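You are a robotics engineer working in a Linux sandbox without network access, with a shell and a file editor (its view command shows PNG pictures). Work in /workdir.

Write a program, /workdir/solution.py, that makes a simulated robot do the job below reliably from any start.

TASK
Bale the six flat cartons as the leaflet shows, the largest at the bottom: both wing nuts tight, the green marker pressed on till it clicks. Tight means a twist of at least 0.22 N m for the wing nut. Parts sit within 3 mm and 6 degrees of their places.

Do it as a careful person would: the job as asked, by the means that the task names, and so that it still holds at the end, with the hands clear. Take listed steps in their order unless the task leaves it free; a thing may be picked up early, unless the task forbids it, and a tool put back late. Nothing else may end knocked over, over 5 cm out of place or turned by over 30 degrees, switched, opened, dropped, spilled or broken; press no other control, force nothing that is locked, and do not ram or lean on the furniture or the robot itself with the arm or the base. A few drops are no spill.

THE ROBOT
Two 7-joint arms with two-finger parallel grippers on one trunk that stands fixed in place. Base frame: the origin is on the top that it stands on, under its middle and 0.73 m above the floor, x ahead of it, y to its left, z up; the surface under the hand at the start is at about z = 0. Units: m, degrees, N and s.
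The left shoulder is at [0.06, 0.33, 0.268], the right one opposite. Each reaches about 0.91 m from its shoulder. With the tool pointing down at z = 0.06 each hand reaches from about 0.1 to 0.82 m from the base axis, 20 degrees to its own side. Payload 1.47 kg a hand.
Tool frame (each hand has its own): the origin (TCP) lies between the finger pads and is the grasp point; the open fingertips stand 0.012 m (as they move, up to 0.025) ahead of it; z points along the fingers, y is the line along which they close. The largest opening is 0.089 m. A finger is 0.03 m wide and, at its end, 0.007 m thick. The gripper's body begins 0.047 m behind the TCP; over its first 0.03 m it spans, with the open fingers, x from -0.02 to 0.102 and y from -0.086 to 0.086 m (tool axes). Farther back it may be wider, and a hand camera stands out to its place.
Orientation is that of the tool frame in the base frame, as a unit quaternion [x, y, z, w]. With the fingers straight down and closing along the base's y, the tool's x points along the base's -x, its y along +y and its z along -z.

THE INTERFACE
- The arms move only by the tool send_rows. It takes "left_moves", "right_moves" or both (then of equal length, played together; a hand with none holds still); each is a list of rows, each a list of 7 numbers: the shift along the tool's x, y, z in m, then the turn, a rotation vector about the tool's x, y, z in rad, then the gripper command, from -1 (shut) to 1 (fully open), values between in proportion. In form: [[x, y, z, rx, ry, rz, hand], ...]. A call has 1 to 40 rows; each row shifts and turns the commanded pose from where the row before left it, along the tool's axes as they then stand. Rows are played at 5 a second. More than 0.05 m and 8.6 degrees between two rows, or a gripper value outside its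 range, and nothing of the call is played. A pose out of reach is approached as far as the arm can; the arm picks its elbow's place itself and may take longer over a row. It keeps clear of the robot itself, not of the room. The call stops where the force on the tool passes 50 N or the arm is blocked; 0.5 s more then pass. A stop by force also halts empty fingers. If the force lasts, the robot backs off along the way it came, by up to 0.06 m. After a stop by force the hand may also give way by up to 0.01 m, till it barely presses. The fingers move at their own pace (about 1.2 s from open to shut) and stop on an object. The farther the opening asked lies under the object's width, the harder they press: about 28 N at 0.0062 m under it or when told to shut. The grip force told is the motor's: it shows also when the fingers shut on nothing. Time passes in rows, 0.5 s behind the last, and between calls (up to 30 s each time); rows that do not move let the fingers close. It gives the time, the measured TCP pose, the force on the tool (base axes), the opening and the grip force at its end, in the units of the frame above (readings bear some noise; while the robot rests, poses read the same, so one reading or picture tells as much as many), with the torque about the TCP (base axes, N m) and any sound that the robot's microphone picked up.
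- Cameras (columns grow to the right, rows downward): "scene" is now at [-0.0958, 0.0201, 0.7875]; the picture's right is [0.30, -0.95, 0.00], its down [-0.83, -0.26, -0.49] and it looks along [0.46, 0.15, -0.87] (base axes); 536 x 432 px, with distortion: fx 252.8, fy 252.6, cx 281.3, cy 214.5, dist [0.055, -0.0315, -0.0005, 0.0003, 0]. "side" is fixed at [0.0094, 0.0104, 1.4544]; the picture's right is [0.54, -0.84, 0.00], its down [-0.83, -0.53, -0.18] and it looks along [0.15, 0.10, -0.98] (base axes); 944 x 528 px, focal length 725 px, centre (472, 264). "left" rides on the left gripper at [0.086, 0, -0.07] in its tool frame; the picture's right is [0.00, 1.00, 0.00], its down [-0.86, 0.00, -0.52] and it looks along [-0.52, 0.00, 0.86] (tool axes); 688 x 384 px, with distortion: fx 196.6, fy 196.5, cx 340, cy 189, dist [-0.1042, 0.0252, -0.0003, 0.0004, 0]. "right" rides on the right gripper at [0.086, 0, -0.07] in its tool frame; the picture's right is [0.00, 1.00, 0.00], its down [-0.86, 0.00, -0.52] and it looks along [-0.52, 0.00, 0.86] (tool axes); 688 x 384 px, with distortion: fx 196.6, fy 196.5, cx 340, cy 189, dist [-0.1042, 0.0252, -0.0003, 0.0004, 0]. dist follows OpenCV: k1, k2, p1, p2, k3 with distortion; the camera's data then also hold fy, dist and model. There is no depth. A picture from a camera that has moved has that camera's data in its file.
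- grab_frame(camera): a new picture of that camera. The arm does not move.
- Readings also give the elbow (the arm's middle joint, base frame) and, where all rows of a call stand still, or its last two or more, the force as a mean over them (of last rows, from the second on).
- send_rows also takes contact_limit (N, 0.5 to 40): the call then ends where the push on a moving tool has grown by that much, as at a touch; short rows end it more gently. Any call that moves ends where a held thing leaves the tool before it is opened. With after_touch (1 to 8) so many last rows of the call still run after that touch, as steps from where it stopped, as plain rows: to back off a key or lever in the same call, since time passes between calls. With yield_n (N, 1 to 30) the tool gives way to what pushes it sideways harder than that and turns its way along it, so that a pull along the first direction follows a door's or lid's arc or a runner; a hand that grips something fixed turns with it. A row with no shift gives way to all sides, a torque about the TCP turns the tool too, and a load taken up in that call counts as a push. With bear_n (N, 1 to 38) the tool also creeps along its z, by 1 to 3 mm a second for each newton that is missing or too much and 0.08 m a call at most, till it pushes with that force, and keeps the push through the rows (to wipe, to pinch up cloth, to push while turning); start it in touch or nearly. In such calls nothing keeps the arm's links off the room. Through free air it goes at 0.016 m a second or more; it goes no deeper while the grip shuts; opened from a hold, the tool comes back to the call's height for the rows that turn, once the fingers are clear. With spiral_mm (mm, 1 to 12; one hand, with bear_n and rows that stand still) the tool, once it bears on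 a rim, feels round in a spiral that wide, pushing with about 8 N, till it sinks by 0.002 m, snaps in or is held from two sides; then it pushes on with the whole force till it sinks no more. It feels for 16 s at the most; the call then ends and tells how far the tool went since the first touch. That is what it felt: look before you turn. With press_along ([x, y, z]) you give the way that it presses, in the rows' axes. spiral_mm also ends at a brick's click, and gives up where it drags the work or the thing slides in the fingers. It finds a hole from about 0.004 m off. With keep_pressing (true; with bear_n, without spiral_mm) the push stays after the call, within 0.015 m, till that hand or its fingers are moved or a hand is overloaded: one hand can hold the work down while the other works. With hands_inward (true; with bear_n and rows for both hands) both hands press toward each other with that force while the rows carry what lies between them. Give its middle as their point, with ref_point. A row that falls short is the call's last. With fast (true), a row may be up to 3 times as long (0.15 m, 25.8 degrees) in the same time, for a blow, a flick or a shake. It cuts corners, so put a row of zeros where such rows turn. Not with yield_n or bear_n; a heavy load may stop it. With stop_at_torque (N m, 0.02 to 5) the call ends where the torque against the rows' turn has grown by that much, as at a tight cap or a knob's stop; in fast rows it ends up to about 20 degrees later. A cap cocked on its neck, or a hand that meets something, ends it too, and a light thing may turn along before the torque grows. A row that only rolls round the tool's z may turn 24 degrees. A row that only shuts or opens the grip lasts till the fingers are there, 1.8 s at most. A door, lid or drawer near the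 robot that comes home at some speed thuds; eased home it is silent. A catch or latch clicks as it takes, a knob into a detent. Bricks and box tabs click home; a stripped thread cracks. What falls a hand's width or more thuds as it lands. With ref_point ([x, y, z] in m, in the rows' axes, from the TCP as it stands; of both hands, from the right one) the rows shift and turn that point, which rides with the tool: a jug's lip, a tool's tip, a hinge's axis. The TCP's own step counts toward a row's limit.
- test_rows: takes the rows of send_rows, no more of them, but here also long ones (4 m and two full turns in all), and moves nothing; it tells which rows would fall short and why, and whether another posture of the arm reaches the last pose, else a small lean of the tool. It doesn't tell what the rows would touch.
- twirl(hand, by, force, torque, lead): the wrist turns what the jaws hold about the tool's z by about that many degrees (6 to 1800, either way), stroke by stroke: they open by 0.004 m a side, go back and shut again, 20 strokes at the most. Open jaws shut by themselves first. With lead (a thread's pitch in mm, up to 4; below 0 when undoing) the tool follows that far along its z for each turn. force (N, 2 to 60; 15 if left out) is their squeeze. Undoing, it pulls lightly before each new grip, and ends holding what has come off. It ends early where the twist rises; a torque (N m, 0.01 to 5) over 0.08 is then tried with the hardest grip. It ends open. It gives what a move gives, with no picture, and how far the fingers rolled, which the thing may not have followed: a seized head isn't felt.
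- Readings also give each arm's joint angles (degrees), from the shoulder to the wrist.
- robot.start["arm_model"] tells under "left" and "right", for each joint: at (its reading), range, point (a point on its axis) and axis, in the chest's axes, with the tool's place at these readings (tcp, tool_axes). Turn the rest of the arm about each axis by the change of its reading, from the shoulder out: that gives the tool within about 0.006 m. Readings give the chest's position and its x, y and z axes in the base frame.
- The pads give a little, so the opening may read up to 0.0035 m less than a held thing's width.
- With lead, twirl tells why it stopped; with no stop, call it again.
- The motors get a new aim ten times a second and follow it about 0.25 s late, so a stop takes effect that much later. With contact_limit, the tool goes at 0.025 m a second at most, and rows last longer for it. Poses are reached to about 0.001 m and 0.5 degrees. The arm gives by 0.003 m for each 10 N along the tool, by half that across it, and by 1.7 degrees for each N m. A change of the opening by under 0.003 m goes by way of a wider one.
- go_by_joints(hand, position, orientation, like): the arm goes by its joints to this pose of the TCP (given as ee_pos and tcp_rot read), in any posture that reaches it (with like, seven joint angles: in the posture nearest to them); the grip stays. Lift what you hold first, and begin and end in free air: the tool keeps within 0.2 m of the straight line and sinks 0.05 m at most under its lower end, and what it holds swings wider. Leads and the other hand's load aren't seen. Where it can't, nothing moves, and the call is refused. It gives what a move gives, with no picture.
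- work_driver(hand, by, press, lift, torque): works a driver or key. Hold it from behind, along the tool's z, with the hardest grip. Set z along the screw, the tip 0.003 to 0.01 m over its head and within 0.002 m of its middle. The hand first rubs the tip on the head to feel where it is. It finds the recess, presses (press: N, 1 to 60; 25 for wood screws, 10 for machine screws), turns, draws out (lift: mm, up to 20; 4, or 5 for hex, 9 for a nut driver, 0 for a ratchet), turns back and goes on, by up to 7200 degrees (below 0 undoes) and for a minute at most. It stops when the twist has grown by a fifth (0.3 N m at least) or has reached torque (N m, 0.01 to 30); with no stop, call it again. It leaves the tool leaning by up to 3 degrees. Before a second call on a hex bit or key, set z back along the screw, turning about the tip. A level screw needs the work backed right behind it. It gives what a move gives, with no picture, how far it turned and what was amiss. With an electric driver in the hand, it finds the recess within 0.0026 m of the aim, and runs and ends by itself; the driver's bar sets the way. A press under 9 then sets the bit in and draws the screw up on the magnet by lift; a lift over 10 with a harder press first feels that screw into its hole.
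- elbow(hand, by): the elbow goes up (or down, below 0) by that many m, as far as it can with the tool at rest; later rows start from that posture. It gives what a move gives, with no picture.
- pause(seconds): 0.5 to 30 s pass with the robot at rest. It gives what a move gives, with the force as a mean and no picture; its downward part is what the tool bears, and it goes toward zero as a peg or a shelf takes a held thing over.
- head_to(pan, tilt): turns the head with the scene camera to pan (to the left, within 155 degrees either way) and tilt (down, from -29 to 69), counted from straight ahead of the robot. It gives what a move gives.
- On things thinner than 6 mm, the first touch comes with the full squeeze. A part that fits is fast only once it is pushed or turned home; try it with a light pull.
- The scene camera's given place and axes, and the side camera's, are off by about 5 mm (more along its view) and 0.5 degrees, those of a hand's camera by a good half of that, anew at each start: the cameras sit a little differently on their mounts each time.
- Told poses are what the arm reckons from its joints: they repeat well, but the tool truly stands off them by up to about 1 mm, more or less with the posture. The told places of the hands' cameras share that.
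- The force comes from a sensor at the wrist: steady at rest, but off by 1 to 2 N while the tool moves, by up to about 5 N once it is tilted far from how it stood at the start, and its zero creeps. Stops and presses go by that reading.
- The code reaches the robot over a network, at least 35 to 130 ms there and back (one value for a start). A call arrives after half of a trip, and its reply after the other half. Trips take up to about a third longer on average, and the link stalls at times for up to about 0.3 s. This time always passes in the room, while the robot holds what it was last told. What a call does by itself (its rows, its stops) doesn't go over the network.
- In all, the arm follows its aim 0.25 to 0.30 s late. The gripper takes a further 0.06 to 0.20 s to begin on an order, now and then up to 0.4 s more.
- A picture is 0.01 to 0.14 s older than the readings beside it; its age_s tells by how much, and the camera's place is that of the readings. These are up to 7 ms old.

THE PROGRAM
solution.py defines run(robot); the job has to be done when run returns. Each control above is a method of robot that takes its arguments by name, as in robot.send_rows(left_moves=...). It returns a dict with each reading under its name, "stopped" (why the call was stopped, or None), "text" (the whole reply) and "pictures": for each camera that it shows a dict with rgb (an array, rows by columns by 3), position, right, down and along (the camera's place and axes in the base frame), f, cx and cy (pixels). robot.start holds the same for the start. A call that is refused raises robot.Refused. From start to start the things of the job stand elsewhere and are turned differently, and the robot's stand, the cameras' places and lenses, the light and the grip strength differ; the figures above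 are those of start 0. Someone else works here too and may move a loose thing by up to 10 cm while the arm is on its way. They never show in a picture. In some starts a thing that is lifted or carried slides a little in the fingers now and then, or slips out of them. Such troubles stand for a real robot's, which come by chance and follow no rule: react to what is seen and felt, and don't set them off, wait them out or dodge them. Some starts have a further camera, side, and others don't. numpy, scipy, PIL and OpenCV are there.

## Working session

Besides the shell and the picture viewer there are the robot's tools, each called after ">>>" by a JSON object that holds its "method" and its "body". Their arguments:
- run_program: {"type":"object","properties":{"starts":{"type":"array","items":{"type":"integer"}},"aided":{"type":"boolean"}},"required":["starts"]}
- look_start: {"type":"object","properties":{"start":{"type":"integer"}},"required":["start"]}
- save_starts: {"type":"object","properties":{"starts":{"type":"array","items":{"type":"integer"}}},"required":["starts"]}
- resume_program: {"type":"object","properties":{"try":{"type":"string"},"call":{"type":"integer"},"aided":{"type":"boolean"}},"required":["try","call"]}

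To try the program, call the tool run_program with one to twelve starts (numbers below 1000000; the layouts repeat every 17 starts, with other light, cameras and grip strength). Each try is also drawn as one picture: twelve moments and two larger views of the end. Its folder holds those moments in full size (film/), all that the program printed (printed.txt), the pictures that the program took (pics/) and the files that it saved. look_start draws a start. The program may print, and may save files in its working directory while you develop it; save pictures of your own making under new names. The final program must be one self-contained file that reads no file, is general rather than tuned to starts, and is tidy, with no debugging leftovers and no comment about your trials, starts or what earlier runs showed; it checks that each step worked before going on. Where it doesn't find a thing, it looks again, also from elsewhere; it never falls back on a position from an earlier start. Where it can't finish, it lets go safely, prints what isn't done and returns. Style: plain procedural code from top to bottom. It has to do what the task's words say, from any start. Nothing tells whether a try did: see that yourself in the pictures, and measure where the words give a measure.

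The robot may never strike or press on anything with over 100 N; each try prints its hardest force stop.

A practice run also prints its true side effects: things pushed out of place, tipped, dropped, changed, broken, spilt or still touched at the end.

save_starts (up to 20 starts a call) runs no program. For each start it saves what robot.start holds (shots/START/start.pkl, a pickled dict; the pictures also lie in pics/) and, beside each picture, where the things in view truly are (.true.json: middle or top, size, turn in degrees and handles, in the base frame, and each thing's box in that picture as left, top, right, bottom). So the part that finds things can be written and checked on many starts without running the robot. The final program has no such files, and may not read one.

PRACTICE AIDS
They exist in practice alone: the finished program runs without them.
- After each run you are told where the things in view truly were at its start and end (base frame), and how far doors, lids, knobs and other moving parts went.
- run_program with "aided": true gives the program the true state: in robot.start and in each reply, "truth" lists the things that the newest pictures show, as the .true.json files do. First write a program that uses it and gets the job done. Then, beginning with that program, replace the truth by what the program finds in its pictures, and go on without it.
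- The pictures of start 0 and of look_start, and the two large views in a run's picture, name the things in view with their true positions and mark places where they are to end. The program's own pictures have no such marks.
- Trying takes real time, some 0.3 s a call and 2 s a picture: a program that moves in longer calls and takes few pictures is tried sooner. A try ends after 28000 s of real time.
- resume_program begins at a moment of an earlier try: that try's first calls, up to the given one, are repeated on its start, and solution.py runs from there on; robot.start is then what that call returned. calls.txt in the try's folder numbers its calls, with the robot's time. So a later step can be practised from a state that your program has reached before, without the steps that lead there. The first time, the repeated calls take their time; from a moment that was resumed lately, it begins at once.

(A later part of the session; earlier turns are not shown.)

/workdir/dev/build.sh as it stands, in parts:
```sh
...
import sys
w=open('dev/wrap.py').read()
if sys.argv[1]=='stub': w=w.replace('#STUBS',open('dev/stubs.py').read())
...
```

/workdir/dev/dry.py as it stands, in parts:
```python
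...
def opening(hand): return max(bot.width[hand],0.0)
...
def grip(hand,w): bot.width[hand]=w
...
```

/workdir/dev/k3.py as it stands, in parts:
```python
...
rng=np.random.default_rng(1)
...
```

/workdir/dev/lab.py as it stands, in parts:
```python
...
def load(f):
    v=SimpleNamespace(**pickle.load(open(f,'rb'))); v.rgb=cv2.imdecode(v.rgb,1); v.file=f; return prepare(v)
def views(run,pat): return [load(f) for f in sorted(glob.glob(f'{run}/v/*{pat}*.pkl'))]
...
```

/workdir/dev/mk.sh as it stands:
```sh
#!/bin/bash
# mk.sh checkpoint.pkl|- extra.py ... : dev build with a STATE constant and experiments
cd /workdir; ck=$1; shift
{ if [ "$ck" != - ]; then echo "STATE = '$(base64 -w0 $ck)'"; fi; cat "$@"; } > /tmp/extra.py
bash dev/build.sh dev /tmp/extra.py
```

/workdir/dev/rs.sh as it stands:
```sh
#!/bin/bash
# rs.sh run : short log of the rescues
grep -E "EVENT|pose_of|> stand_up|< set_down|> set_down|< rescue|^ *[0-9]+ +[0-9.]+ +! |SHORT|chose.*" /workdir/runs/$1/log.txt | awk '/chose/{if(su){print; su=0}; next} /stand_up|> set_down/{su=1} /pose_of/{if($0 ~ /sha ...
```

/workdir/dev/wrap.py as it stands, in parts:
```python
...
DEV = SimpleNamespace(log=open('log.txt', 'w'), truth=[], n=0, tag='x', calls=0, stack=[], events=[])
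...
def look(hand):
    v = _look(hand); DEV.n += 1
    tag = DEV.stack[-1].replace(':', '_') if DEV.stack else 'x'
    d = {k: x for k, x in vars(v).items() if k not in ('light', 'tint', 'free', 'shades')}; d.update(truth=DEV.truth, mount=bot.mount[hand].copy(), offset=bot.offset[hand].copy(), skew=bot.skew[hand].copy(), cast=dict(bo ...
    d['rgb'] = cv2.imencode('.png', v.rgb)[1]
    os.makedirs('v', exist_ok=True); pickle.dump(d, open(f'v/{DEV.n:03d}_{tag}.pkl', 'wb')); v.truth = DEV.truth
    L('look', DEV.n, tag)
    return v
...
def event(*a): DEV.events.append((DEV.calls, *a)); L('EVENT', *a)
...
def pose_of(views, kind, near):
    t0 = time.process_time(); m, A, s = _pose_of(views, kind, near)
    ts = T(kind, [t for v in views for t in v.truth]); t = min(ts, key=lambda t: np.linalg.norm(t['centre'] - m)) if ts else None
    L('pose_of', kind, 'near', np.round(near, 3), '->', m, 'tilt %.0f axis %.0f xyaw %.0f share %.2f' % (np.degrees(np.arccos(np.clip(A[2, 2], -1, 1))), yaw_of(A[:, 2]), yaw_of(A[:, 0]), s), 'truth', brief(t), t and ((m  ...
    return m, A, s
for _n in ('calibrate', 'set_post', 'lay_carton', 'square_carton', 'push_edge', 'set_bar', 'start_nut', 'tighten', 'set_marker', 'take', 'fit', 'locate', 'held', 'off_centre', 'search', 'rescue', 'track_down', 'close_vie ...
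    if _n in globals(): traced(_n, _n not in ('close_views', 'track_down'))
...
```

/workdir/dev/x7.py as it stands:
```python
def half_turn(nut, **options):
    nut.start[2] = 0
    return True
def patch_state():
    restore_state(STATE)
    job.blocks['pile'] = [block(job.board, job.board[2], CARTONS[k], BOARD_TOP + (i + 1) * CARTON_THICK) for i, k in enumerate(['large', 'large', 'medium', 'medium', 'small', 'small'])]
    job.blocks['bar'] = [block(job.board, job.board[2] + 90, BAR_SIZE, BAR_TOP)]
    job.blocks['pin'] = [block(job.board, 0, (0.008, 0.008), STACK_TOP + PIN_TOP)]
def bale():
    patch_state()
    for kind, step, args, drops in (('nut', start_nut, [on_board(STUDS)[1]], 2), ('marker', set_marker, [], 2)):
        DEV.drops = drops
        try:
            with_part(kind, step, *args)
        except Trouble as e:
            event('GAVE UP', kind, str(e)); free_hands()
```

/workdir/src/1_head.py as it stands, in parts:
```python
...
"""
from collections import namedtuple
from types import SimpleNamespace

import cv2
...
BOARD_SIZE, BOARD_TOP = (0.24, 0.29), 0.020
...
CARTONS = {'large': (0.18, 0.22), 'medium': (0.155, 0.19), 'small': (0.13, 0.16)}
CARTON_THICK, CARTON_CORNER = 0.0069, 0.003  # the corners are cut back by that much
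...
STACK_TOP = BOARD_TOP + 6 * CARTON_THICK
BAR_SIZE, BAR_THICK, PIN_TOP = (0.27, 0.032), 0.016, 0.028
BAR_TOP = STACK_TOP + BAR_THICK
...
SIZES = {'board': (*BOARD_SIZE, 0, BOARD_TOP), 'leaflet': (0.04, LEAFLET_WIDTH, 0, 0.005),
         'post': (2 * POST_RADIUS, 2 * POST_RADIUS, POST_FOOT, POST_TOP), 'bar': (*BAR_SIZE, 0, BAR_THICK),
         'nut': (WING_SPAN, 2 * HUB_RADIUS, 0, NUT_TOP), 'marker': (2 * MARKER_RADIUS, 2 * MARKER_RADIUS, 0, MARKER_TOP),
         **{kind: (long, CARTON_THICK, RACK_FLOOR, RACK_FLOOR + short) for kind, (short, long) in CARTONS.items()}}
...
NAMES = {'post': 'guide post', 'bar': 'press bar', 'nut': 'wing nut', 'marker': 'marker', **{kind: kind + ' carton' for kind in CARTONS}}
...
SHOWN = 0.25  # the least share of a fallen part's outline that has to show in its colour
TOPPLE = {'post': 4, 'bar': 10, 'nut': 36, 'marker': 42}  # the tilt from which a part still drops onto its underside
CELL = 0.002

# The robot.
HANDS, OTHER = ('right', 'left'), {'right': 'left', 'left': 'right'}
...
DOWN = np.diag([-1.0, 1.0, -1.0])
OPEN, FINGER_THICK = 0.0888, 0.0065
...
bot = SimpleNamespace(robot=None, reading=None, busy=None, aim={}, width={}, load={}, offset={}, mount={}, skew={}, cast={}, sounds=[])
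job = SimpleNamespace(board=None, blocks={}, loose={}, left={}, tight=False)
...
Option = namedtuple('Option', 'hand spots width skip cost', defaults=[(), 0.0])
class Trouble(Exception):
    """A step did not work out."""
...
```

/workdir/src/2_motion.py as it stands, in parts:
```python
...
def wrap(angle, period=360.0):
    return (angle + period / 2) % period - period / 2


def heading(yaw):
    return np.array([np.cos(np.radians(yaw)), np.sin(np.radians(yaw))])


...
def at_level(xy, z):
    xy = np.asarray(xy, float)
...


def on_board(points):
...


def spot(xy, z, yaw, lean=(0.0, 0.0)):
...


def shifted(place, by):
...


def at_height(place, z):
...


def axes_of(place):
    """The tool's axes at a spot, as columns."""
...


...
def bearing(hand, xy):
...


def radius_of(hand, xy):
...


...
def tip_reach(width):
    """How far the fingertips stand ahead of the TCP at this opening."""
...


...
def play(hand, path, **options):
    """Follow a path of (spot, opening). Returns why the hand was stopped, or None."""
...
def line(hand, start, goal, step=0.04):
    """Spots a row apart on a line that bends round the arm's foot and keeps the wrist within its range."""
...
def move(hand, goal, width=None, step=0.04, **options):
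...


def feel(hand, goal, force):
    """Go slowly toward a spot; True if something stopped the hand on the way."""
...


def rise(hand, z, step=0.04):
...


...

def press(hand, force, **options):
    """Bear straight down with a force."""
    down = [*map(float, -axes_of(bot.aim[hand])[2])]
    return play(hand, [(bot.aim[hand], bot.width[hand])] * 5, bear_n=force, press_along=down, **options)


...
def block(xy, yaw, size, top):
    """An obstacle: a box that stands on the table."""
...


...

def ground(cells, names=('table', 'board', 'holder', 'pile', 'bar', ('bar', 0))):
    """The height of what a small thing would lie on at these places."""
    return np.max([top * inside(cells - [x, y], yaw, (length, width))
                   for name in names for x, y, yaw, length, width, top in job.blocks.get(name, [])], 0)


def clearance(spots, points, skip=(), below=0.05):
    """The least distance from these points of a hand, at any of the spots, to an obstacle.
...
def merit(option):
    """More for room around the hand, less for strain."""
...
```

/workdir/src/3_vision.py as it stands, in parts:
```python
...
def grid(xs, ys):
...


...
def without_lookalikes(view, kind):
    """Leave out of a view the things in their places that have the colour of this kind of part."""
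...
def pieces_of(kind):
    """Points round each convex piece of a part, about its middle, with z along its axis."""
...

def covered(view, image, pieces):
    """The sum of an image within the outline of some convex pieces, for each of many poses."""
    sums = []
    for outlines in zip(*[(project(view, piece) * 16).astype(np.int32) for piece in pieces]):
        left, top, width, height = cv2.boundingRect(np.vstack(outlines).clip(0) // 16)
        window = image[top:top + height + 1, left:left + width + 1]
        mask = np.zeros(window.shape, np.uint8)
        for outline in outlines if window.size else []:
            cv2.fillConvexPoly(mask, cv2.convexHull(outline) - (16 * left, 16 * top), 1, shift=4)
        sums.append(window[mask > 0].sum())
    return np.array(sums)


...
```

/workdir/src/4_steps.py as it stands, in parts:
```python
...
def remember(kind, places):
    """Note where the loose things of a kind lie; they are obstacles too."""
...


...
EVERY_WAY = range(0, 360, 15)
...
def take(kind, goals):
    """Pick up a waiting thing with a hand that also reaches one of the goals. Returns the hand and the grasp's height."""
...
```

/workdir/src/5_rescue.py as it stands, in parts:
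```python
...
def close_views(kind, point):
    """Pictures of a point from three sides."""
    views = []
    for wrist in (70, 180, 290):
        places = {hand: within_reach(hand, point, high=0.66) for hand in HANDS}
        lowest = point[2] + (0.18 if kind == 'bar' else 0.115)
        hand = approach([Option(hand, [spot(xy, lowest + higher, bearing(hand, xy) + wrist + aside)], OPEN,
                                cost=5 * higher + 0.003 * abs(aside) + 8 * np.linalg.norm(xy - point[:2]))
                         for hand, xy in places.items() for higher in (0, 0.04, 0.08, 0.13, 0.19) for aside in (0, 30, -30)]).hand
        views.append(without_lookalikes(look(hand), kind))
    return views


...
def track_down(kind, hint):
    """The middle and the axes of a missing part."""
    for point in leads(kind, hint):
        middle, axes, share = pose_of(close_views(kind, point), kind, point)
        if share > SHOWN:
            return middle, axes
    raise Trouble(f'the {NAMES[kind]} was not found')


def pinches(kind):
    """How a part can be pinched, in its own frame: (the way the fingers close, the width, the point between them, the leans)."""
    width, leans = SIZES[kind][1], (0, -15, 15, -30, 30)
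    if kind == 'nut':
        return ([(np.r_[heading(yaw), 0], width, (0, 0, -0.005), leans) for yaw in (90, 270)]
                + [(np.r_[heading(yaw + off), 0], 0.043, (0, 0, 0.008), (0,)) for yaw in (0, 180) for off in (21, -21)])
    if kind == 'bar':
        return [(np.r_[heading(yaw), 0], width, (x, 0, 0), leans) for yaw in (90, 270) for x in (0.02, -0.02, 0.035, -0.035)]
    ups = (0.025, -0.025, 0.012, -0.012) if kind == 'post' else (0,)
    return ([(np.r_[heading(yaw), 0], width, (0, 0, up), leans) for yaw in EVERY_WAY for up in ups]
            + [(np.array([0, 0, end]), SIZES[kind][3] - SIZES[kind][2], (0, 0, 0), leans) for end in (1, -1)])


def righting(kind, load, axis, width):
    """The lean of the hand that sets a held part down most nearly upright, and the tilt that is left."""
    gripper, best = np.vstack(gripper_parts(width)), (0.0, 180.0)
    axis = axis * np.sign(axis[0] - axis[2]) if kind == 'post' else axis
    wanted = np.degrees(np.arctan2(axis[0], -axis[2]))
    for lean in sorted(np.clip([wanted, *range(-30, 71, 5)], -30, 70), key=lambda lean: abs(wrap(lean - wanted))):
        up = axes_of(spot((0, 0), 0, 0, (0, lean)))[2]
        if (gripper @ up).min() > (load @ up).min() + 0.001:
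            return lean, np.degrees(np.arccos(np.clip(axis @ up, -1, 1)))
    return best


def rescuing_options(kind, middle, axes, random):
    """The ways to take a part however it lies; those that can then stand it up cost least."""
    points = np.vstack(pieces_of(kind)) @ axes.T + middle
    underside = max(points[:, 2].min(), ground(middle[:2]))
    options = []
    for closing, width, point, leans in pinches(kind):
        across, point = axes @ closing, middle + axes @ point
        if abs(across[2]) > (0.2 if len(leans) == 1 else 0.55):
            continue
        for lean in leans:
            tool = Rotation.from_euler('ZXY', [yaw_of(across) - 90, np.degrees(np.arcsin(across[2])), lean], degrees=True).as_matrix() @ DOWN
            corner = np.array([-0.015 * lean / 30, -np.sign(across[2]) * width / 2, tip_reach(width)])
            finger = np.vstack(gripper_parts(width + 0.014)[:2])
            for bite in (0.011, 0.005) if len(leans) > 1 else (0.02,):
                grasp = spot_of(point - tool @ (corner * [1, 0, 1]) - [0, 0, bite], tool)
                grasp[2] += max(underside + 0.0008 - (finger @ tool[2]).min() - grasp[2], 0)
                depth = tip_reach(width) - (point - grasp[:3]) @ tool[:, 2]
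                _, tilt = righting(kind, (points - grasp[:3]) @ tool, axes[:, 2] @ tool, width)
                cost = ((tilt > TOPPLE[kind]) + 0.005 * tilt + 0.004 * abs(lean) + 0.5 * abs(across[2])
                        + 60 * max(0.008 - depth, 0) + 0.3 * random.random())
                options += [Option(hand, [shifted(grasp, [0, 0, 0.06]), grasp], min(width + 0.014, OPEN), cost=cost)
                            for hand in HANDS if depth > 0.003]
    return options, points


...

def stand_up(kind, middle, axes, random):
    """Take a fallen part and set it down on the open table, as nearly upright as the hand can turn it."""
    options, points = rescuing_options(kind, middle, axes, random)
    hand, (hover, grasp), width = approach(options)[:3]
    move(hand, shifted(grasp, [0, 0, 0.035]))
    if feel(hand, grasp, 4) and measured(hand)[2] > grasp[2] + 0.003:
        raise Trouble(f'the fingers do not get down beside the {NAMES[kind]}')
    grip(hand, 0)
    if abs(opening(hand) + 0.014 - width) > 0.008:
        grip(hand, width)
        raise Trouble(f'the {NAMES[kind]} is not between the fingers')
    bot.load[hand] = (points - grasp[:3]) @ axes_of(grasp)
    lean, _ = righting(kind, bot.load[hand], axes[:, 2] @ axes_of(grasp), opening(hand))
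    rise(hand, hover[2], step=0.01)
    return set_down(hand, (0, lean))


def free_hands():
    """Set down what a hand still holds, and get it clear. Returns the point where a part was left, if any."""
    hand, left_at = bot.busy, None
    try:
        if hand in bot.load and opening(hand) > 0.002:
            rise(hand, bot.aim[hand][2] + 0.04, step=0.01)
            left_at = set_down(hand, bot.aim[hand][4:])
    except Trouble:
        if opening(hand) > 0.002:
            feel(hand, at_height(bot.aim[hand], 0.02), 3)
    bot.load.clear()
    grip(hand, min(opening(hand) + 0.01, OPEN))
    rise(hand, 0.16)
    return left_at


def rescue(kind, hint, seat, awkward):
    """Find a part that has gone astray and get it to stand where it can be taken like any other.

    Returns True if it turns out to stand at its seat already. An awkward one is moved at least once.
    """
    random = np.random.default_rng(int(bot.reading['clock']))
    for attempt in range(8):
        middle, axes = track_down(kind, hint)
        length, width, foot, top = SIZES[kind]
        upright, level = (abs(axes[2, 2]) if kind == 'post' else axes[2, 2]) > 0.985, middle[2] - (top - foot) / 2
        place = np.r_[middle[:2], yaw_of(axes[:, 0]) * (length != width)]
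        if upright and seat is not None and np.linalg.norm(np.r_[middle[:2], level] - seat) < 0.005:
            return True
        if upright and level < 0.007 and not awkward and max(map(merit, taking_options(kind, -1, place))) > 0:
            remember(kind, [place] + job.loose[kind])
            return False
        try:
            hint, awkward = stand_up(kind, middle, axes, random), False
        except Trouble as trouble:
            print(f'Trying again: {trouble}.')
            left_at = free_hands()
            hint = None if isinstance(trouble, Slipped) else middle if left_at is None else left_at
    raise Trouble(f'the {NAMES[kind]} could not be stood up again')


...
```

```bash
cd /workdir
python - <<'E'
s=open('src/5_rescue.py').read()
s=s.replace('''        hand = approach([Option(hand, [spot(xy, lowest + higher, bearing(hand, xy) + wrist + aside)], OPEN,
                                cost=5 * higher + 0.003 * abs(aside) + 8 * np.linalg.norm(xy - point[:2]))
                         for hand, xy in places.items() for higher in (0, 0.04, 0.08, 0.13, 0.19) for aside in (0, 30, -30)]).hand
        views.append(without_lookalikes(look(hand), kind))
    return views
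''','''        options = [Option(hand, [spot(xy, lowest + higher, bearing(hand, xy) + wrist + aside)], OPEN,
                          cost=5 * higher + 0.003 * abs(aside) + 8 * np.linalg.norm(xy - point[:2]))
                   for hand, xy in places.items() for higher in (0, 0.04, 0.08, 0.13, 0.19) for aside in (0, 30, -30)]
        with suppress(Trouble):
            views.append(without_lookalikes(look(approach(options).hand), kind))
    return views
''')
s=s.replace('''        middle, axes, share = pose_of(close_views(kind, point), kind, point)
        if share > SHOWN:
            return middle, axes
''','''        views = close_views(kind, point)
        if len(views) > 1:
            middle, axes, share = pose_of(views, kind, point)
            points = points_of(kind, middle, axes)
            if share > SHOWN and -0.004 < points[:, 2].min() < ground(points[:, :2], (*LEVELS, 'rack')).max() + 0.012:
                return middle, axes
''')
s=s.replace('''        if (gripper @ up).min() > (load @ up).min() + 0.001:''','''        if (gripper @ up).min() > (load @ up).min() + (0.001 if kind == 'post' else -0.008):''')
s=s.replace('''    points = np.vstack(pieces_of(kind)) @ axes.T + middle
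    underside''','''    points = points_of(kind, middle, axes)
    underside''')
s=s.replace('''                cost = ((tilt > TOPPLE[kind]) + 0.005 * tilt + 0.004 * abs(lean) + 0.5 * abs(across[2])''','''                cost = (int(tilt > TOPPLE[kind]) + int(tilt > 105) + 0.005 * tilt + 0.004 * abs(lean) + 0.5 * abs(across[2])''')
s=s.replace('''    return options, points
''','''    return [option for option in options if merit(option) > -np.inf]
''')
s=s.replace('''def stand_up(kind, middle, axes, random):
    """Take a fallen part and set it down on the open table, as nearly upright as the hand can turn it."""
    options, points = rescuing_options(kind, middle, axes, random)
''','''def stand_up(kind, middle, axes, options):
    """Take a fallen part and set it down on the open table, as nearly upright as the hand can turn it."""
''')
s=s.replace('''    bot.load[hand] = (points - grasp[:3]) @ axes_of(grasp)
    lean''','''    bot.load[hand] = (points_of(kind, middle, axes) - grasp[:3]) @ axes_of(grasp)
    lean''')
s=s.replace('''def free_hands():''','''def draw_clear(kind, middle, axes, random):
    """Draw a part that the fingers cannot get round toward open space, with their tips on it. Returns where it was left."""
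    points = points_of(kind, middle, axes)
    level = np.percentile(points[:, 2], 20)
    top = np.r_[middle[:2], points[np.linalg.norm(points[:, :2] - middle[:2], axis=1) < 0.021 + 0.02 * (kind in ('post', 'bar')), 2].max()]
    outline, options = at_level(points[:, :2], max(level, points[:, 2].min() + 0.004)) @ DOWN, []
    for shift in 0.05 * heading(np.arange(0, 360, 22.5)).T:
        rooms = [min(clearance([spot(share * shift, 0, 0)], outline, below=0), 0.03) for share in (0.25, 0.5, 0.75, 1)]
        for yaw in EVERY_WAY[::2]:
            for lean in (0, 25):
                touch = spot(top, top[2], yaw, (0, lean))
                touch[:3] -= axes_of(touch) @ [-0.012 * lean / 25, 0, tip_reach(0)]
                options += [Option(hand, [shifted(touch, [0, 0, 0.04]), touch, shifted(touch, shift)], 0,
                                   cost=0.01 * lean - 30 * sum(rooms) + 0.5 * random.random()) for hand in HANDS if rooms[-1] > 0]
    hand, (_, touch, end) = approach(options)[:2]
    move(hand, shifted(touch, [0, 0, 0.006]))
    if not feel(hand, at_height(touch, touch[2] - 0.014), 2):
        raise Trouble(f'the fingertips miss the {NAMES[kind]}')
    press(hand, 3)
    press(hand, 3, line(hand, bot.aim[hand], at_height(end, bot.aim[hand][2]), 0.005))
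    rise(hand, 0.14)
    return middle + (end - touch)[:3]


def free_hands():''')
s=s.replace('''    random = np.random.default_rng(int(bot.reading['clock']))
    for attempt in range(8):''','''    random, misses = np.random.default_rng(int(bot.reading['clock'])), 0
    for attempt in range(10):''')
s=s.replace('''        try:
            hint, awkward = stand_up(kind, middle, axes, random), False
        except Trouble as trouble:
            print(f'Trying again: {trouble}.')
            left_at = free_hands()
''','''        options = rescuing_options(kind, middle, axes, random) if misses % 3 < 2 else []
        try:
            hint = stand_up(kind, middle, axes, options) if options else draw_clear(kind, middle, axes, random)
            awkward, misses = False, 0
        except Trouble as trouble:
            print(f'Trying again: {trouble}.')
            left_at, misses = free_hands(), misses + 1
''')
open('src/5_rescue.py','w').write(s)
s=open('src/2_motion.py').read()
s=s.replace('''def press(hand, force, **options):
    """Bear straight down with a force."""
    down = [*map(float, -axes_of(bot.aim[hand])[2])]
    return play(hand, [(bot.aim[hand], bot.width[hand])] * 5, bear_n=force, press_along=down, **options)''','''def press(hand, force, spots=None, **options):
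    """Bear straight down with a force, at rest or along some spots."""
    down = [*map(float, -axes_of(bot.aim[hand])[2])]
    return play(hand, [(place, bot.width[hand]) for place in spots or [bot.aim[hand]] * 5], bear_n=force, press_along=down, **options)''')
s=s.replace("def ground(cells, names=('table', 'board', 'holder', 'pile', 'bar', ('bar', 0))):","def ground(cells, names=LEVELS):")
open('src/2_motion.py','w').write(s)
s=open('src/1_head.py').read()
s=s.replace("from collections import namedtuple\n","from collections import namedtuple\nfrom contextlib import suppress\n")
s=s.replace("CELL = 0.002\n","LEVELS = ('table', 'board', 'holder', 'pile', 'bar', ('bar', 0))  # the obstacles that a fallen part can lie on\nCELL = 0.002\n")
open('src/1_head.py','w').write(s)
s=open('src/3_vision.py').read()
s=s.replace('''def covered(view, image, pieces):''','''def points_of(kind, middle, axes):
    return np.vstack(pieces_of(kind)) @ axes.T + middle


def covered(view, image, pieces):''')
open('src/3_vision.py','w').write(s)
w=open('dev/wrap.py').read()
w=w.replace("'stand_up', 'set_down',","'stand_up', 'draw_clear', 'set_down',")
open('dev/wrap.py','w').write(w)
E
cat > dev/cover.py <<'E'
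# offline: which fallen poses can be grasped or drawn clear
import sys,pickle,glob,time
exec(''.join(open(f).read() for f in sorted(glob.glob('/workdir/src/*.py'))))
np.set_printoptions(precision=3,suppress=True,linewidth=200)
kind=sys.argv[1]; n=int(sys.argv[2]); rng=np.random.default_rng(int(sys.argv[3]) if len(sys.argv)>3 else 0)
b,j=pickle.load(open('/workdir/runs/033_start29/ck/'+('0092_post' if kind=='post' else '0445_nut')+'.pkl','rb')); vars(bot).update(b); vars(job).update(j)
job.blocks['table']=[block((0,0),0,(3,3),0)]
if kind!='post':
    job.blocks.pop('bale'); job.blocks['pile'] = [block(job.board, job.board[2], CARTONS[k], BOARD_TOP + (i + 1) * CARTON_THICK) for i, k in enumerate(['large', 'large', 'medium', 'medium', 'small', 'small'])]
    job.blocks['bar'] = [block(job.board, job.board[2] + 90, BAR_SIZE, BAR_TOP)]; job.blocks['pin'] = [block(job.board, 0, (0.008, 0.008), STACK_TOP + PIN_TOP)]
class Got(Exception): pass
def approach(options):
    sc=[merit(o) for o in options]
    if not sc or max(sc)==-np.inf: raise Trouble('none')
    raise Got(options[int(np.argmax(sc))])
res={}
while n:
    state=rng.choice({'post':['side'],'nut':['up','side','down'],'marker':['up','side','down']}[kind])
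    A=Rotation.from_euler('zxz',[{'side':21*rng.choice([-1,1])}.get(state,0),{'up':0,'side':90,'down':180}[state],rng.uniform(0,360)],degrees=True).as_matrix()
    xy=on_board([rng.uniform(-.17,.17),rng.uniform(-.2,.2)]); P=points_of(kind,np.r_[xy,0],A); g=ground(xy)
    m=np.r_[xy,g-P[:,2].min()]; P=points_of(kind,m,A)
    if clearance([spot((0,0),0.001,0)],P@DOWN,below=0)<=0: continue
    n-=1; t0=time.time(); o=rescuing_options(kind,m,A,rng); out='grasp'
    if o:
        best=max(o,key=merit); grasp=best.spots[1]; lean,tilt=righting(kind,(P-grasp[:3])@axes_of(grasp),A[:,2]@axes_of(grasp),SIZES[kind][1]); d=f'lean {grasp[4:].round()} w {best.width:.3f} -> {lean:.0f} tilt {tilt:.0f}'
    else:
        try: draw_clear(kind,m,A,rng)
        except Got as e: out='draw'; s=e.args[0].spots; d=f'{(s[2]-s[1])[:2]} lean {s[1][5]}'
        except Trouble: out='NONE'; d=''
    res[out]=res.get(out,0)+1
    print(state,(m-[*job.board[:2],0]),out,d,'%.1fs'%(time.time()-t0))
print(res)
E
python dev/cover.py marker 25 > /tmp/c1.txt & python dev/cover.py nut 30 > /tmp/c2.txt; wait; cat /tmp/c1.txt /tmp/c2.txt
```

```text
down [-0.156 -0.194  0.009] grasp lean [  0. -15.] w 0.042 -> 65 tilt 100 1.5s
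down [0.052 0.166 0.009] grasp lean [-0. -0.] w 0.042 -> 70 tilt 110 0.7s
up [-0.054 -0.079  0.07 ] grasp lean [0. 0.] w 0.042 -> 0 tilt 0 1.2s
down [ 0.163 -0.032  0.009] grasp lean [ 0. -0.] w 0.042 -> 70 tilt 110 1.0s
up [ 0.063 -0.053  0.07 ] grasp lean [0. 0.] w 0.042 -> 0 tilt 0 1.0s
side [ 0.014 -0.171  0.014] grasp lean [  0. -30.] w 0.032 -> 31 tilt 90 0.3s
up [-0.042  0.006  0.07 ] grasp lean [-0. 30.] w 0.042 -> 30 tilt 0 0.8s
up [ 0.114 -0.134  0.029] grasp lean [0. 0.] w 0.042 -> 0 tilt 0 1.5s
down [-0.05  -0.126  0.029] draw [ 0.   -0.05] lean 0.0 1.6s
side [-0.142 -0.187  0.014] grasp lean [ -6. -15.] w 0.042 -> 50 tilt 25 0.5s
down [0.146 0.014 0.009] grasp lean [-0.  0.] w 0.042 -> 70 tilt 110 0.9s
side [-0.054  0.134  0.034] grasp lean [-0.  0.] w 0.032 -> -30 tilt 90 0.2s
up [-0.046  0.001  0.07 ] grasp lean [  0. -30.] w 0.042 -> -30 tilt 0 0.9s
up [0.096 0.173 0.009] grasp lean [ 0. 15.] w 0.042 -> 15 tilt 0 0.7s
down [-0.159 -0.054  0.009] grasp lean [  0. -15.] w 0.042 -> 65 tilt 100 1.0s
side [-0.08  -0.177  0.014] grasp lean [ 22. -29.] w 0.042 -> 40 tilt 20 0.4s
side [-0.14   0.069  0.014] NONE  0.3s
up [-0.011 -0.19   0.009] grasp lean [0. 0.] w 0.042 -> 0 tilt 0 1.3s
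side [0.063 0.003 0.075] grasp lean [  6. -15.] w 0.042 -> 50 tilt 25 0.3s
down [-0.057 -0.062  0.07 ] grasp lean [ -0. -30.] w 0.042 -> 45 tilt 105 1.2s
up [-0.034  0.136  0.029] grasp lean [-0. 15.] w 0.042 -> 15 tilt 0 0.7s
up [ 0.045 -0.133  0.029] draw [ 0.019 -0.046] lean 0.0 1.7s
up [ 0.029 -0.161  0.009] draw [ 0.   -0.05] lean 0.0 2.0s
down [-0.03  -0.011  0.07 ] grasp lean [ -0. -30.] w 0.042 -> 45 tilt 105 0.7s
down [-0.033 -0.017  0.07 ] grasp lean [ -0. -30.] w 0.042 -> 45 tilt 105 0.7s
{'grasp': 21, 'draw': 3, 'NONE': 1}
down [-0.156 -0.194  0.011] grasp lean [  0. -15.] w 0.033 -> 70 tilt 95 0.1s
side [ 0.064 -0.044  0.071] grasp lean [-0.  0.] w 0.057 -> 70 tilt 20 0.0s
up [-0.142  0.133  0.011] NONE  0.2s
side [ 0.134 -0.18   0.01 ] grasp lean [ 0. -0.] w 0.057 -> 70 tilt 20 0.0s
down [-0.096 -0.17   0.011] grasp lean [ -0. -30.] w 0.033 -> 65 tilt 85 0.1s
side [ 0.15  -0.095  0.01 ] draw [ 0.   -0.05] lean 25.0 0.5s
up [ 0.115 -0.194  0.011] grasp lean [0. 0.] w 0.057 -> 0 tilt 0 0.2s
side [ 0.006 -0.042  0.087] grasp lean [-0.  0.] w 0.057 -> 70 tilt 20 0.0s
down [ 0.163 -0.032  0.011] grasp lean [0. 0.] w 0.033 -> 70 tilt 110 0.1s
down [0.167 0.168 0.011] draw [-0.035  0.035] lean 25.0 0.5s
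side [-0.053  0.077  0.071] grasp lean [-0.  0.] w 0.057 -> 70 tilt 20 0.0s
down [ 0.036 -0.161  0.011] draw [ 0.019 -0.046] lean 0.0 1.0s
side [0.089 0.185 0.01 ] draw [0.046 0.019] lean 0.0 0.5s
up [-0.108 -0.137  0.032] grasp lean [0. 0.] w 0.033 -> 0 tilt 0 0.1s
up [ 0.154 -0.178  0.011] grasp lean [0. 0.] w 0.057 -> 0 tilt 0 0.1s
down [-0.142  0.193  0.011] grasp lean [  0. -30.] w 0.033 -> 65 tilt 85 0.0s
side [-0.15   0.059  0.01 ] NONE  0.2s
up [ 0.138 -0.142  0.011] grasp lean [0. 0.] w 0.057 -> 0 tilt 0 0.1s
side [-0.165  0.126  0.01 ] NONE  0.1s
up [0.035 0.074 0.073] draw [0.035 0.035] lean 0.0 0.6s
down [-0.109  0.082  0.032] draw [-0.035 -0.035] lean 25.0 0.2s
side [-0.08  -0.177  0.01 ] draw [ 0.046 -0.019] lean 0.0 0.7s
side [0.096 0.2   0.01 ] grasp lean [-0. -0.] w 0.057 -> 70 tilt 20 0.0s
up [ 0.099 -0.128  0.032] grasp lean [0. 0.] w 0.057 -> 0 tilt 0 0.1s
side [0.061 0.038 0.071] grasp lean [-0.  0.] w 0.057 -> 70 tilt 20 0.0s
down [-0.075 -0.178  0.011] grasp lean [ -0. -30.] w 0.033 -> 65 tilt 85 0.2s
down [-0.053 -0.016  0.073] grasp lean [  0. -15.] w 0.033 -> 70 tilt 95 0.1s
side [-0.006  0.024  0.087] grasp lean [-0.  0.] w 0.057 -> 70 tilt 20 0.0s
side [-0.146  0.145  0.01 ] NONE  0.2s
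side [-0.128  0.168  0.01 ] draw [0.   0.05] lean 25.0 0.2s
{'grasp': 18, 'NONE': 4, 'draw': 8}
```

```bash
cd /workdir && python - <<'E'
s=open('src/5_rescue.py').read()
a=s.index('def draw_clear'); b=s.index('def free_hands')
s=s[:a]+'''def draw_clear(kind, middle, axes, random):
    """Draw a part that the fingers cannot get round toward open space, with their tips on it. Returns where it was left."""
    points = points_of(kind, middle, axes)
    top = at_level(middle[:2], max(points[:, 2].max() - 0.04 * abs(axes[2, 2]) * (kind == 'post'), middle[2] + 0.008))
    outline, options = at_level(points[:, :2], middle[2]) @ DOWN, []
    for shift in 0.05 * heading(np.arange(0, 360, 22.5)).T:
        rooms = [min(clearance([spot(share * shift, 0, 0)], outline, below=0), 0.03) for share in (0.25, 0.5, 0.75, 1)]
        cramp = max(0.24 - min(radius_of(hand, middle[:2] + shift) for hand in HANDS), 0)
        for yaw, lean in grid(EVERY_WAY[::2], (0, -22, 22, -45, 45)).reshape(-1, 2) if rooms[-1] > 0 else []:
            touch = spot(top, top[2], yaw, (0, lean))
            touch[:3] -= axes_of(touch) @ [-0.015 * np.sign(lean), 0, tip_reach(0)]
            options += [Option(hand, [shifted(touch, [0, 0, 0.04]), touch, shifted(touch, shift)], 0,
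                               cost=0.01 * abs(lean) + 40 * cramp - 30 * sum(rooms) + 0.5 * random.random()) for hand in HANDS]
    hand, (_, touch, end) = approach(options)[:2]
    move(hand, shifted(touch, [0, 0, 0.006]))
    if not feel(hand, shifted(touch, [0, 0, -0.014]), 2):
        raise Trouble(f'the fingertips miss the {NAMES[kind]}')
    press(hand, 3)
    press(hand, 3, line(hand, bot.aim[hand], at_height(end, bot.aim[hand][2]), 0.005))
    rise(hand, 0.14)
    return middle + (end - touch)[:3]


'''+s[b:]
s=s.replace("width, leans = SIZES[kind][1], (0, -15, 15, -30, 30)","width, leans = SIZES[kind][1], (0, -15, 15, -30, 30)")
open('src/5_rescue.py','w').write(s)
E
python dev/cover.py post 40 > /tmp/c1.txt & python dev/cover.py nut 30 > /tmp/c2.txt; wait; cat /tmp/c1.txt; grep -v grasp\ lean /tmp/c2.txt
```

```text
side [-0.156 -0.194  0.008] grasp lean [ -6. -30.] w 0.030 -> 60 tilt 0 1.2s
side [0.03  0.079 0.028] grasp lean [ -6. -30.] w 0.030 -> 60 tilt 0 1.0s
side [ 0.087 -0.026  0.028] grasp lean [  6. -30.] w 0.030 -> 60 tilt 0 1.3s
side [-0.02  -0.184  0.008] grasp lean [ -6. -30.] w 0.030 -> 60 tilt 0 1.2s
side [-0.02  -0.038  0.028] grasp lean [  9. -30.] w 0.030 -> 60 tilt 0 1.3s
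side [ 0.051 -0.068  0.028] grasp lean [  6. -30.] w 0.030 -> 60 tilt 0 1.0s
side [-0.053 -0.125  0.028] grasp lean [ -6. -30.] w 0.030 -> 60 tilt 0 0.9s
side [-0.066  0.105  0.028] grasp lean [ -6. -30.] w 0.030 -> 60 tilt 0 0.6s
side [-0.143  0.167  0.008] draw [0.05 0.  ] lean 45.0 0.6s
side [ 0.17  -0.083  0.008] draw [-0.019  0.046] lean 0.0 2.7s
side [-0.133 -0.16   0.008] grasp lean [6. 0.] w 0.030 -> 65 tilt 25 0.8s
side [ 0.046 -0.096  0.028] grasp lean [ -6. -30.] w 0.030 -> 60 tilt 0 1.2s
side [ 0.114 -0.107  0.028] grasp lean [  6. -30.] w 0.030 -> 60 tilt 0 0.9s
side [-0.067  0.001  0.028] grasp lean [  6. -30.] w 0.030 -> 60 tilt 0 1.0s
side [-0.087 -0.131  0.028] grasp lean [ -6. -30.] w 0.030 -> 60 tilt 0 1.0s
side [-0.085 -0.113  0.028] grasp lean [  6. -30.] w 0.030 -> 60 tilt 0 1.2s
side [-0.042 -0.058  0.028] grasp lean [ -6. -30.] w 0.030 -> 60 tilt 0 1.0s
side [0.089 0.115 0.028] grasp lean [-6.  0.] w 0.030 -> 70 tilt 20 0.8s
side [-0.08   0.047  0.028] grasp lean [ -6. -30.] w 0.030 -> 60 tilt 0 0.6s
side [-0.163 -0.041  0.008] grasp lean [  9. -30.] w 0.030 -> 60 tilt 0 0.6s
side [0.141 0.023 0.008] grasp lean [  0. -15.] w 0.089 -> 0 tilt 180 0.8s
side [0.041 0.005 0.028] grasp lean [ -6. -30.] w 0.030 -> 60 tilt 0 1.1s
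side [ 0.026 -0.183  0.008] grasp lean [ -6. -30.] w 0.030 -> 60 tilt 0 1.1s
side [0.159 0.115 0.008] grasp lean [9. 0.] w 0.030 -> 70 tilt 20 0.6s
side [0.016 0.049 0.028] grasp lean [  6. -30.] w 0.030 -> 60 tilt 0 0.9s
side [0.117 0.188 0.008] grasp lean [  0. -30.] w 0.089 -> 0 tilt 180 0.4s
side [ 0.092 -0.12   0.028] grasp lean [ -6. -30.] w 0.030 -> 60 tilt 0 1.0s
side [0.09  0.185 0.008] draw [0.046 0.019] lean 45.0 1.1s
side [-0.008 -0.188  0.008] grasp lean [-9. -0.] w 0.030 -> 70 tilt 20 0.8s
side [-0.108  0.047  0.028] grasp lean [  9. -30.] w 0.030 -> 60 tilt 0 0.5s
side [ 0.069 -0.186  0.008] grasp lean [  6. -30.] w 0.030 -> 60 tilt 0 1.3s
side [-0.036 -0.083  0.028] grasp lean [ -6. -30.] w 0.030 -> 60 tilt 0 1.0s
side [0.083 0.107 0.028] grasp lean [ -6. -30.] w 0.030 -> 60 tilt 0 0.8s
side [-0.051 -0.178  0.008] grasp lean [  9. -30.] w 0.030 -> 60 tilt 0 0.8s
side [-0.056  0.095  0.028] grasp lean [  6. -30.] w 0.030 -> 60 tilt 0 0.6s
side [-0.053 -0.121  0.028] grasp lean [  6. -30.] w 0.030 -> 60 tilt 0 1.0s
side [-0.058  0.117  0.028] grasp lean [ -6. -30.] w 0.030 -> 60 tilt 0 0.5s
side [0.072 0.1   0.028] grasp lean [ -9. -30.] w 0.030 -> 60 tilt 0 0.9s
side [ 0.028 -0.116  0.028] grasp lean [ -9. -30.] w 0.030 -> 60 tilt 0 1.0s
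side [-0.146 -0.058  0.008] grasp lean [ -9. -30.] w 0.030 -> 60 tilt 0 0.6s
{'grasp': 37, 'draw': 3}
up [-0.142  0.133  0.011] draw [0.019 0.046] lean -45.0 0.6s
side [-0.156 -0.125  0.01 ] draw [-0.046  0.019] lean 0.0 3.3s
side [0.037 0.007 0.071] draw [0.05 0.  ] lean 0.0 1.7s
down [-0.034  0.019  0.073] draw [-0.035 -0.035] lean 0.0 1.4s
down [ 0.113 -0.042  0.032] draw [0.035 0.035] lean 0.0 2.3s
down [ 0.097 -0.159  0.011] draw [ 0.   -0.05] lean 0.0 3.0s
down [-0.151  0.138  0.011] draw [0.   0.05] lean -45.0 0.6s
up [ 0.134 -0.115  0.012] draw [ 0.019 -0.046] lean 0.0 2.4s
side [-0.089  0.134  0.03 ] draw [0.   0.05] lean 22.0 1.0s
side [-0.103 -0.174  0.01 ] draw [-0.035 -0.035] lean 0.0 3.2s
side [0.153 0.056 0.01 ] draw [ 0.   -0.05] lean 0.0 1.0s
up [-0.108  0.029  0.032] draw [-0.019 -0.046] lean 22.0 1.0s
side [ 0.118 -0.107  0.03 ] draw [ 0.035 -0.035] lean 0.0 2.7s
up [-0.152  0.127  0.011] draw [0.   0.05] lean -45.0 0.6s
side [0.145 0.157 0.01 ] draw [-0.019  0.046] lean 0.0 1.3s
{'grasp': 15, 'draw': 15}
```

```bash
cd /workdir && cat > dev/x8.py <<'E'
DEV.flip = False
_pose2 = pose_of
def pose_of(*a):
    m, A, s = _pose2(*a)
    return m, (A * [1, -1, -1] if DEV.flip else A), s
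def attempt(*a):
    try: rescue(*a)
    except Trouble as e: event('GAVE UP', str(e)); free_hands()
def bale():
    patch_state()
    hand, drop = take('nut', [spot(job.board, 0.15, y) for y in EVERY_WAY]); rise(hand, drop + 0.03)
    xy = np.array([0.360, 0.077])
    o = approach([Option(hand, [spot(xy, 0.1, y)], opening(hand)) for y in (0, 180)])
    move(hand, at_height(o.spots[0], 0.07)); bot.load.clear(); grip(hand, 0.028); rise(hand, 0.16)
    attempt('nut', at_level(xy, 0.03), None, False)
    p = job.loose['marker'][0]; remember('marker', []); DEV.flip = True
    attempt('marker', at_level(p[:2], 0.01), None, False)
    if job.loose['marker']:
        p = job.loose['marker'][0]; remember('marker', []); DEV.flip = False
        attempt('marker', at_level(p[:2], 0.01), None, False)
E
sed -i 's/for attempt in range(10):/for attempt in range(TRIES):/' src/5_rescue.py; sed -i 's/^CELL = 0.002/TRIES = 10  # to get a fallen part to stand\nCELL = 0.002/' src/1_head.py; echo "TRIES = 4" >> dev/x8.py
bash dev/mk.sh runs/033_start29/ck/0445_nut.pkl dev/x7.py dev/x8.py
```

```text
(no output)
```

>>> {"method": "resume_program", "body": {"try": "033_start29", "call": 445, "aided": true}}

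```text
start 29: the program ran to its end; ended at 1197 s after 234 calls; force stops 0; side effects: none; picture: runs/037_start29/film.png
truly, at the start (base frame, m): guide post middle [0.221, -0.061, 0.043], turned 90.0 degrees; guide post middle [0.269, -0.061, 0.043], turned 90.0 degrees; guide post middle [0.221, -0.109, 0.043], turned 90.0 degrees; guide post middle [0.269, -0.109, 0.043], turned 90.0 degrees; large flat carton middle [0.315, 0.572, 0.098], turned 0.0 degrees; large flat carton middle [0.315, 0.504, 0.098], turned 0.0 degrees; medium flat carton middle [0.315, 0.542, 0.086], turned 0.0 degrees; medium flat carton middle [0.315, 0.44, 0.086], turned 0.0 degrees; small flat carton middle [0.315, 0.474, 0.073], turned 0.0 degrees; small flat carton middle [0.315, 0.406, 0.073], turned 0.0 degrees; press bar middle [0.108, 0.113, 0.014], turned -96.0 degrees; wing nut middle [0.404, -0.077, 0.012], turned 10.0 degrees; wing nut middle [0.302, -0.18, 0.012], turned 45.0 degrees; bale marker middle [0.602, -0.091, 0.009], turned 88.0 degrees; leaflet middle [0.601, 0.224, 0.133], turned -90.0 degrees
truly, at the end (base frame, m): guide post middle [0.214, 0.26, 0.043], turned -79.0 degrees; guide post middle [0.214, 0.14, 0.043], turned 146.0 degrees; guide post middle [0.416, 0.14, 0.043], turned -90.0 degrees; guide post middle [0.417, 0.26, 0.043], turned -75.0 degrees; large flat carton middle [0.313, 0.2, 0.023], turned -90.0 degrees; large flat carton middle [0.315, 0.2, 0.03], turned -90.0 degrees; medium flat carton middle [0.314, 0.2, 0.037], turned -90.0 degrees; medium flat carton middle [0.314, 0.2, 0.044], turned -90.0 degrees; small flat carton middle [0.314, 0.201, 0.051], turned -90.0 degrees; small flat carton middle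 [0.315, 0.201, 0.058], turned -90.0 degrees; press bar middle [0.315, 0.201, 0.075], turned -90.0 degrees; wing nut middle [0.365, 0.074, 0.032], turned 20.0 degrees; wing nut middle [0.302, -0.18, 0.012], turned 45.0 degrees; bale marker middle [0.595, -0.093, 0.009], turned 118.0 degrees; green return box left side middle [0.22, -0.582, 0.002], turned to -0.0 degrees (shut 90.0, open 0.0); green return box left back ear middle [0.22, -0.494, 0.002], turned to 0.0 degrees (shut 90.0, open 0.0)
truly, parts that move: green return box lid flap turns from 90 (shut) to 0 (open) degrees: -0 at the start, -0 to -0 on the way, -0 at the end; green return box right lid wing turns from 90 (shut) to 0 (open) degrees: 0 at the start, 0 to 0 on the way, 0 at the end; green return box left side turns from 90 (shut) to 0 (open) degrees: -0 at the start, -0 to -0 on the way, -0 at the end; green return box left back ear turns from 90 (shut) to 0 (open) degrees: 0 at the start, 0 to 0 on the way, 0 at the end
Trying again: the fingers do not get down beside the wing nut.
Trying again: the fingertips miss the wing nut.
The bale is done.
calls 234 cpu 26 events [(91, 'GAVE UP', 'the wing nut could not be stood up again')]
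```

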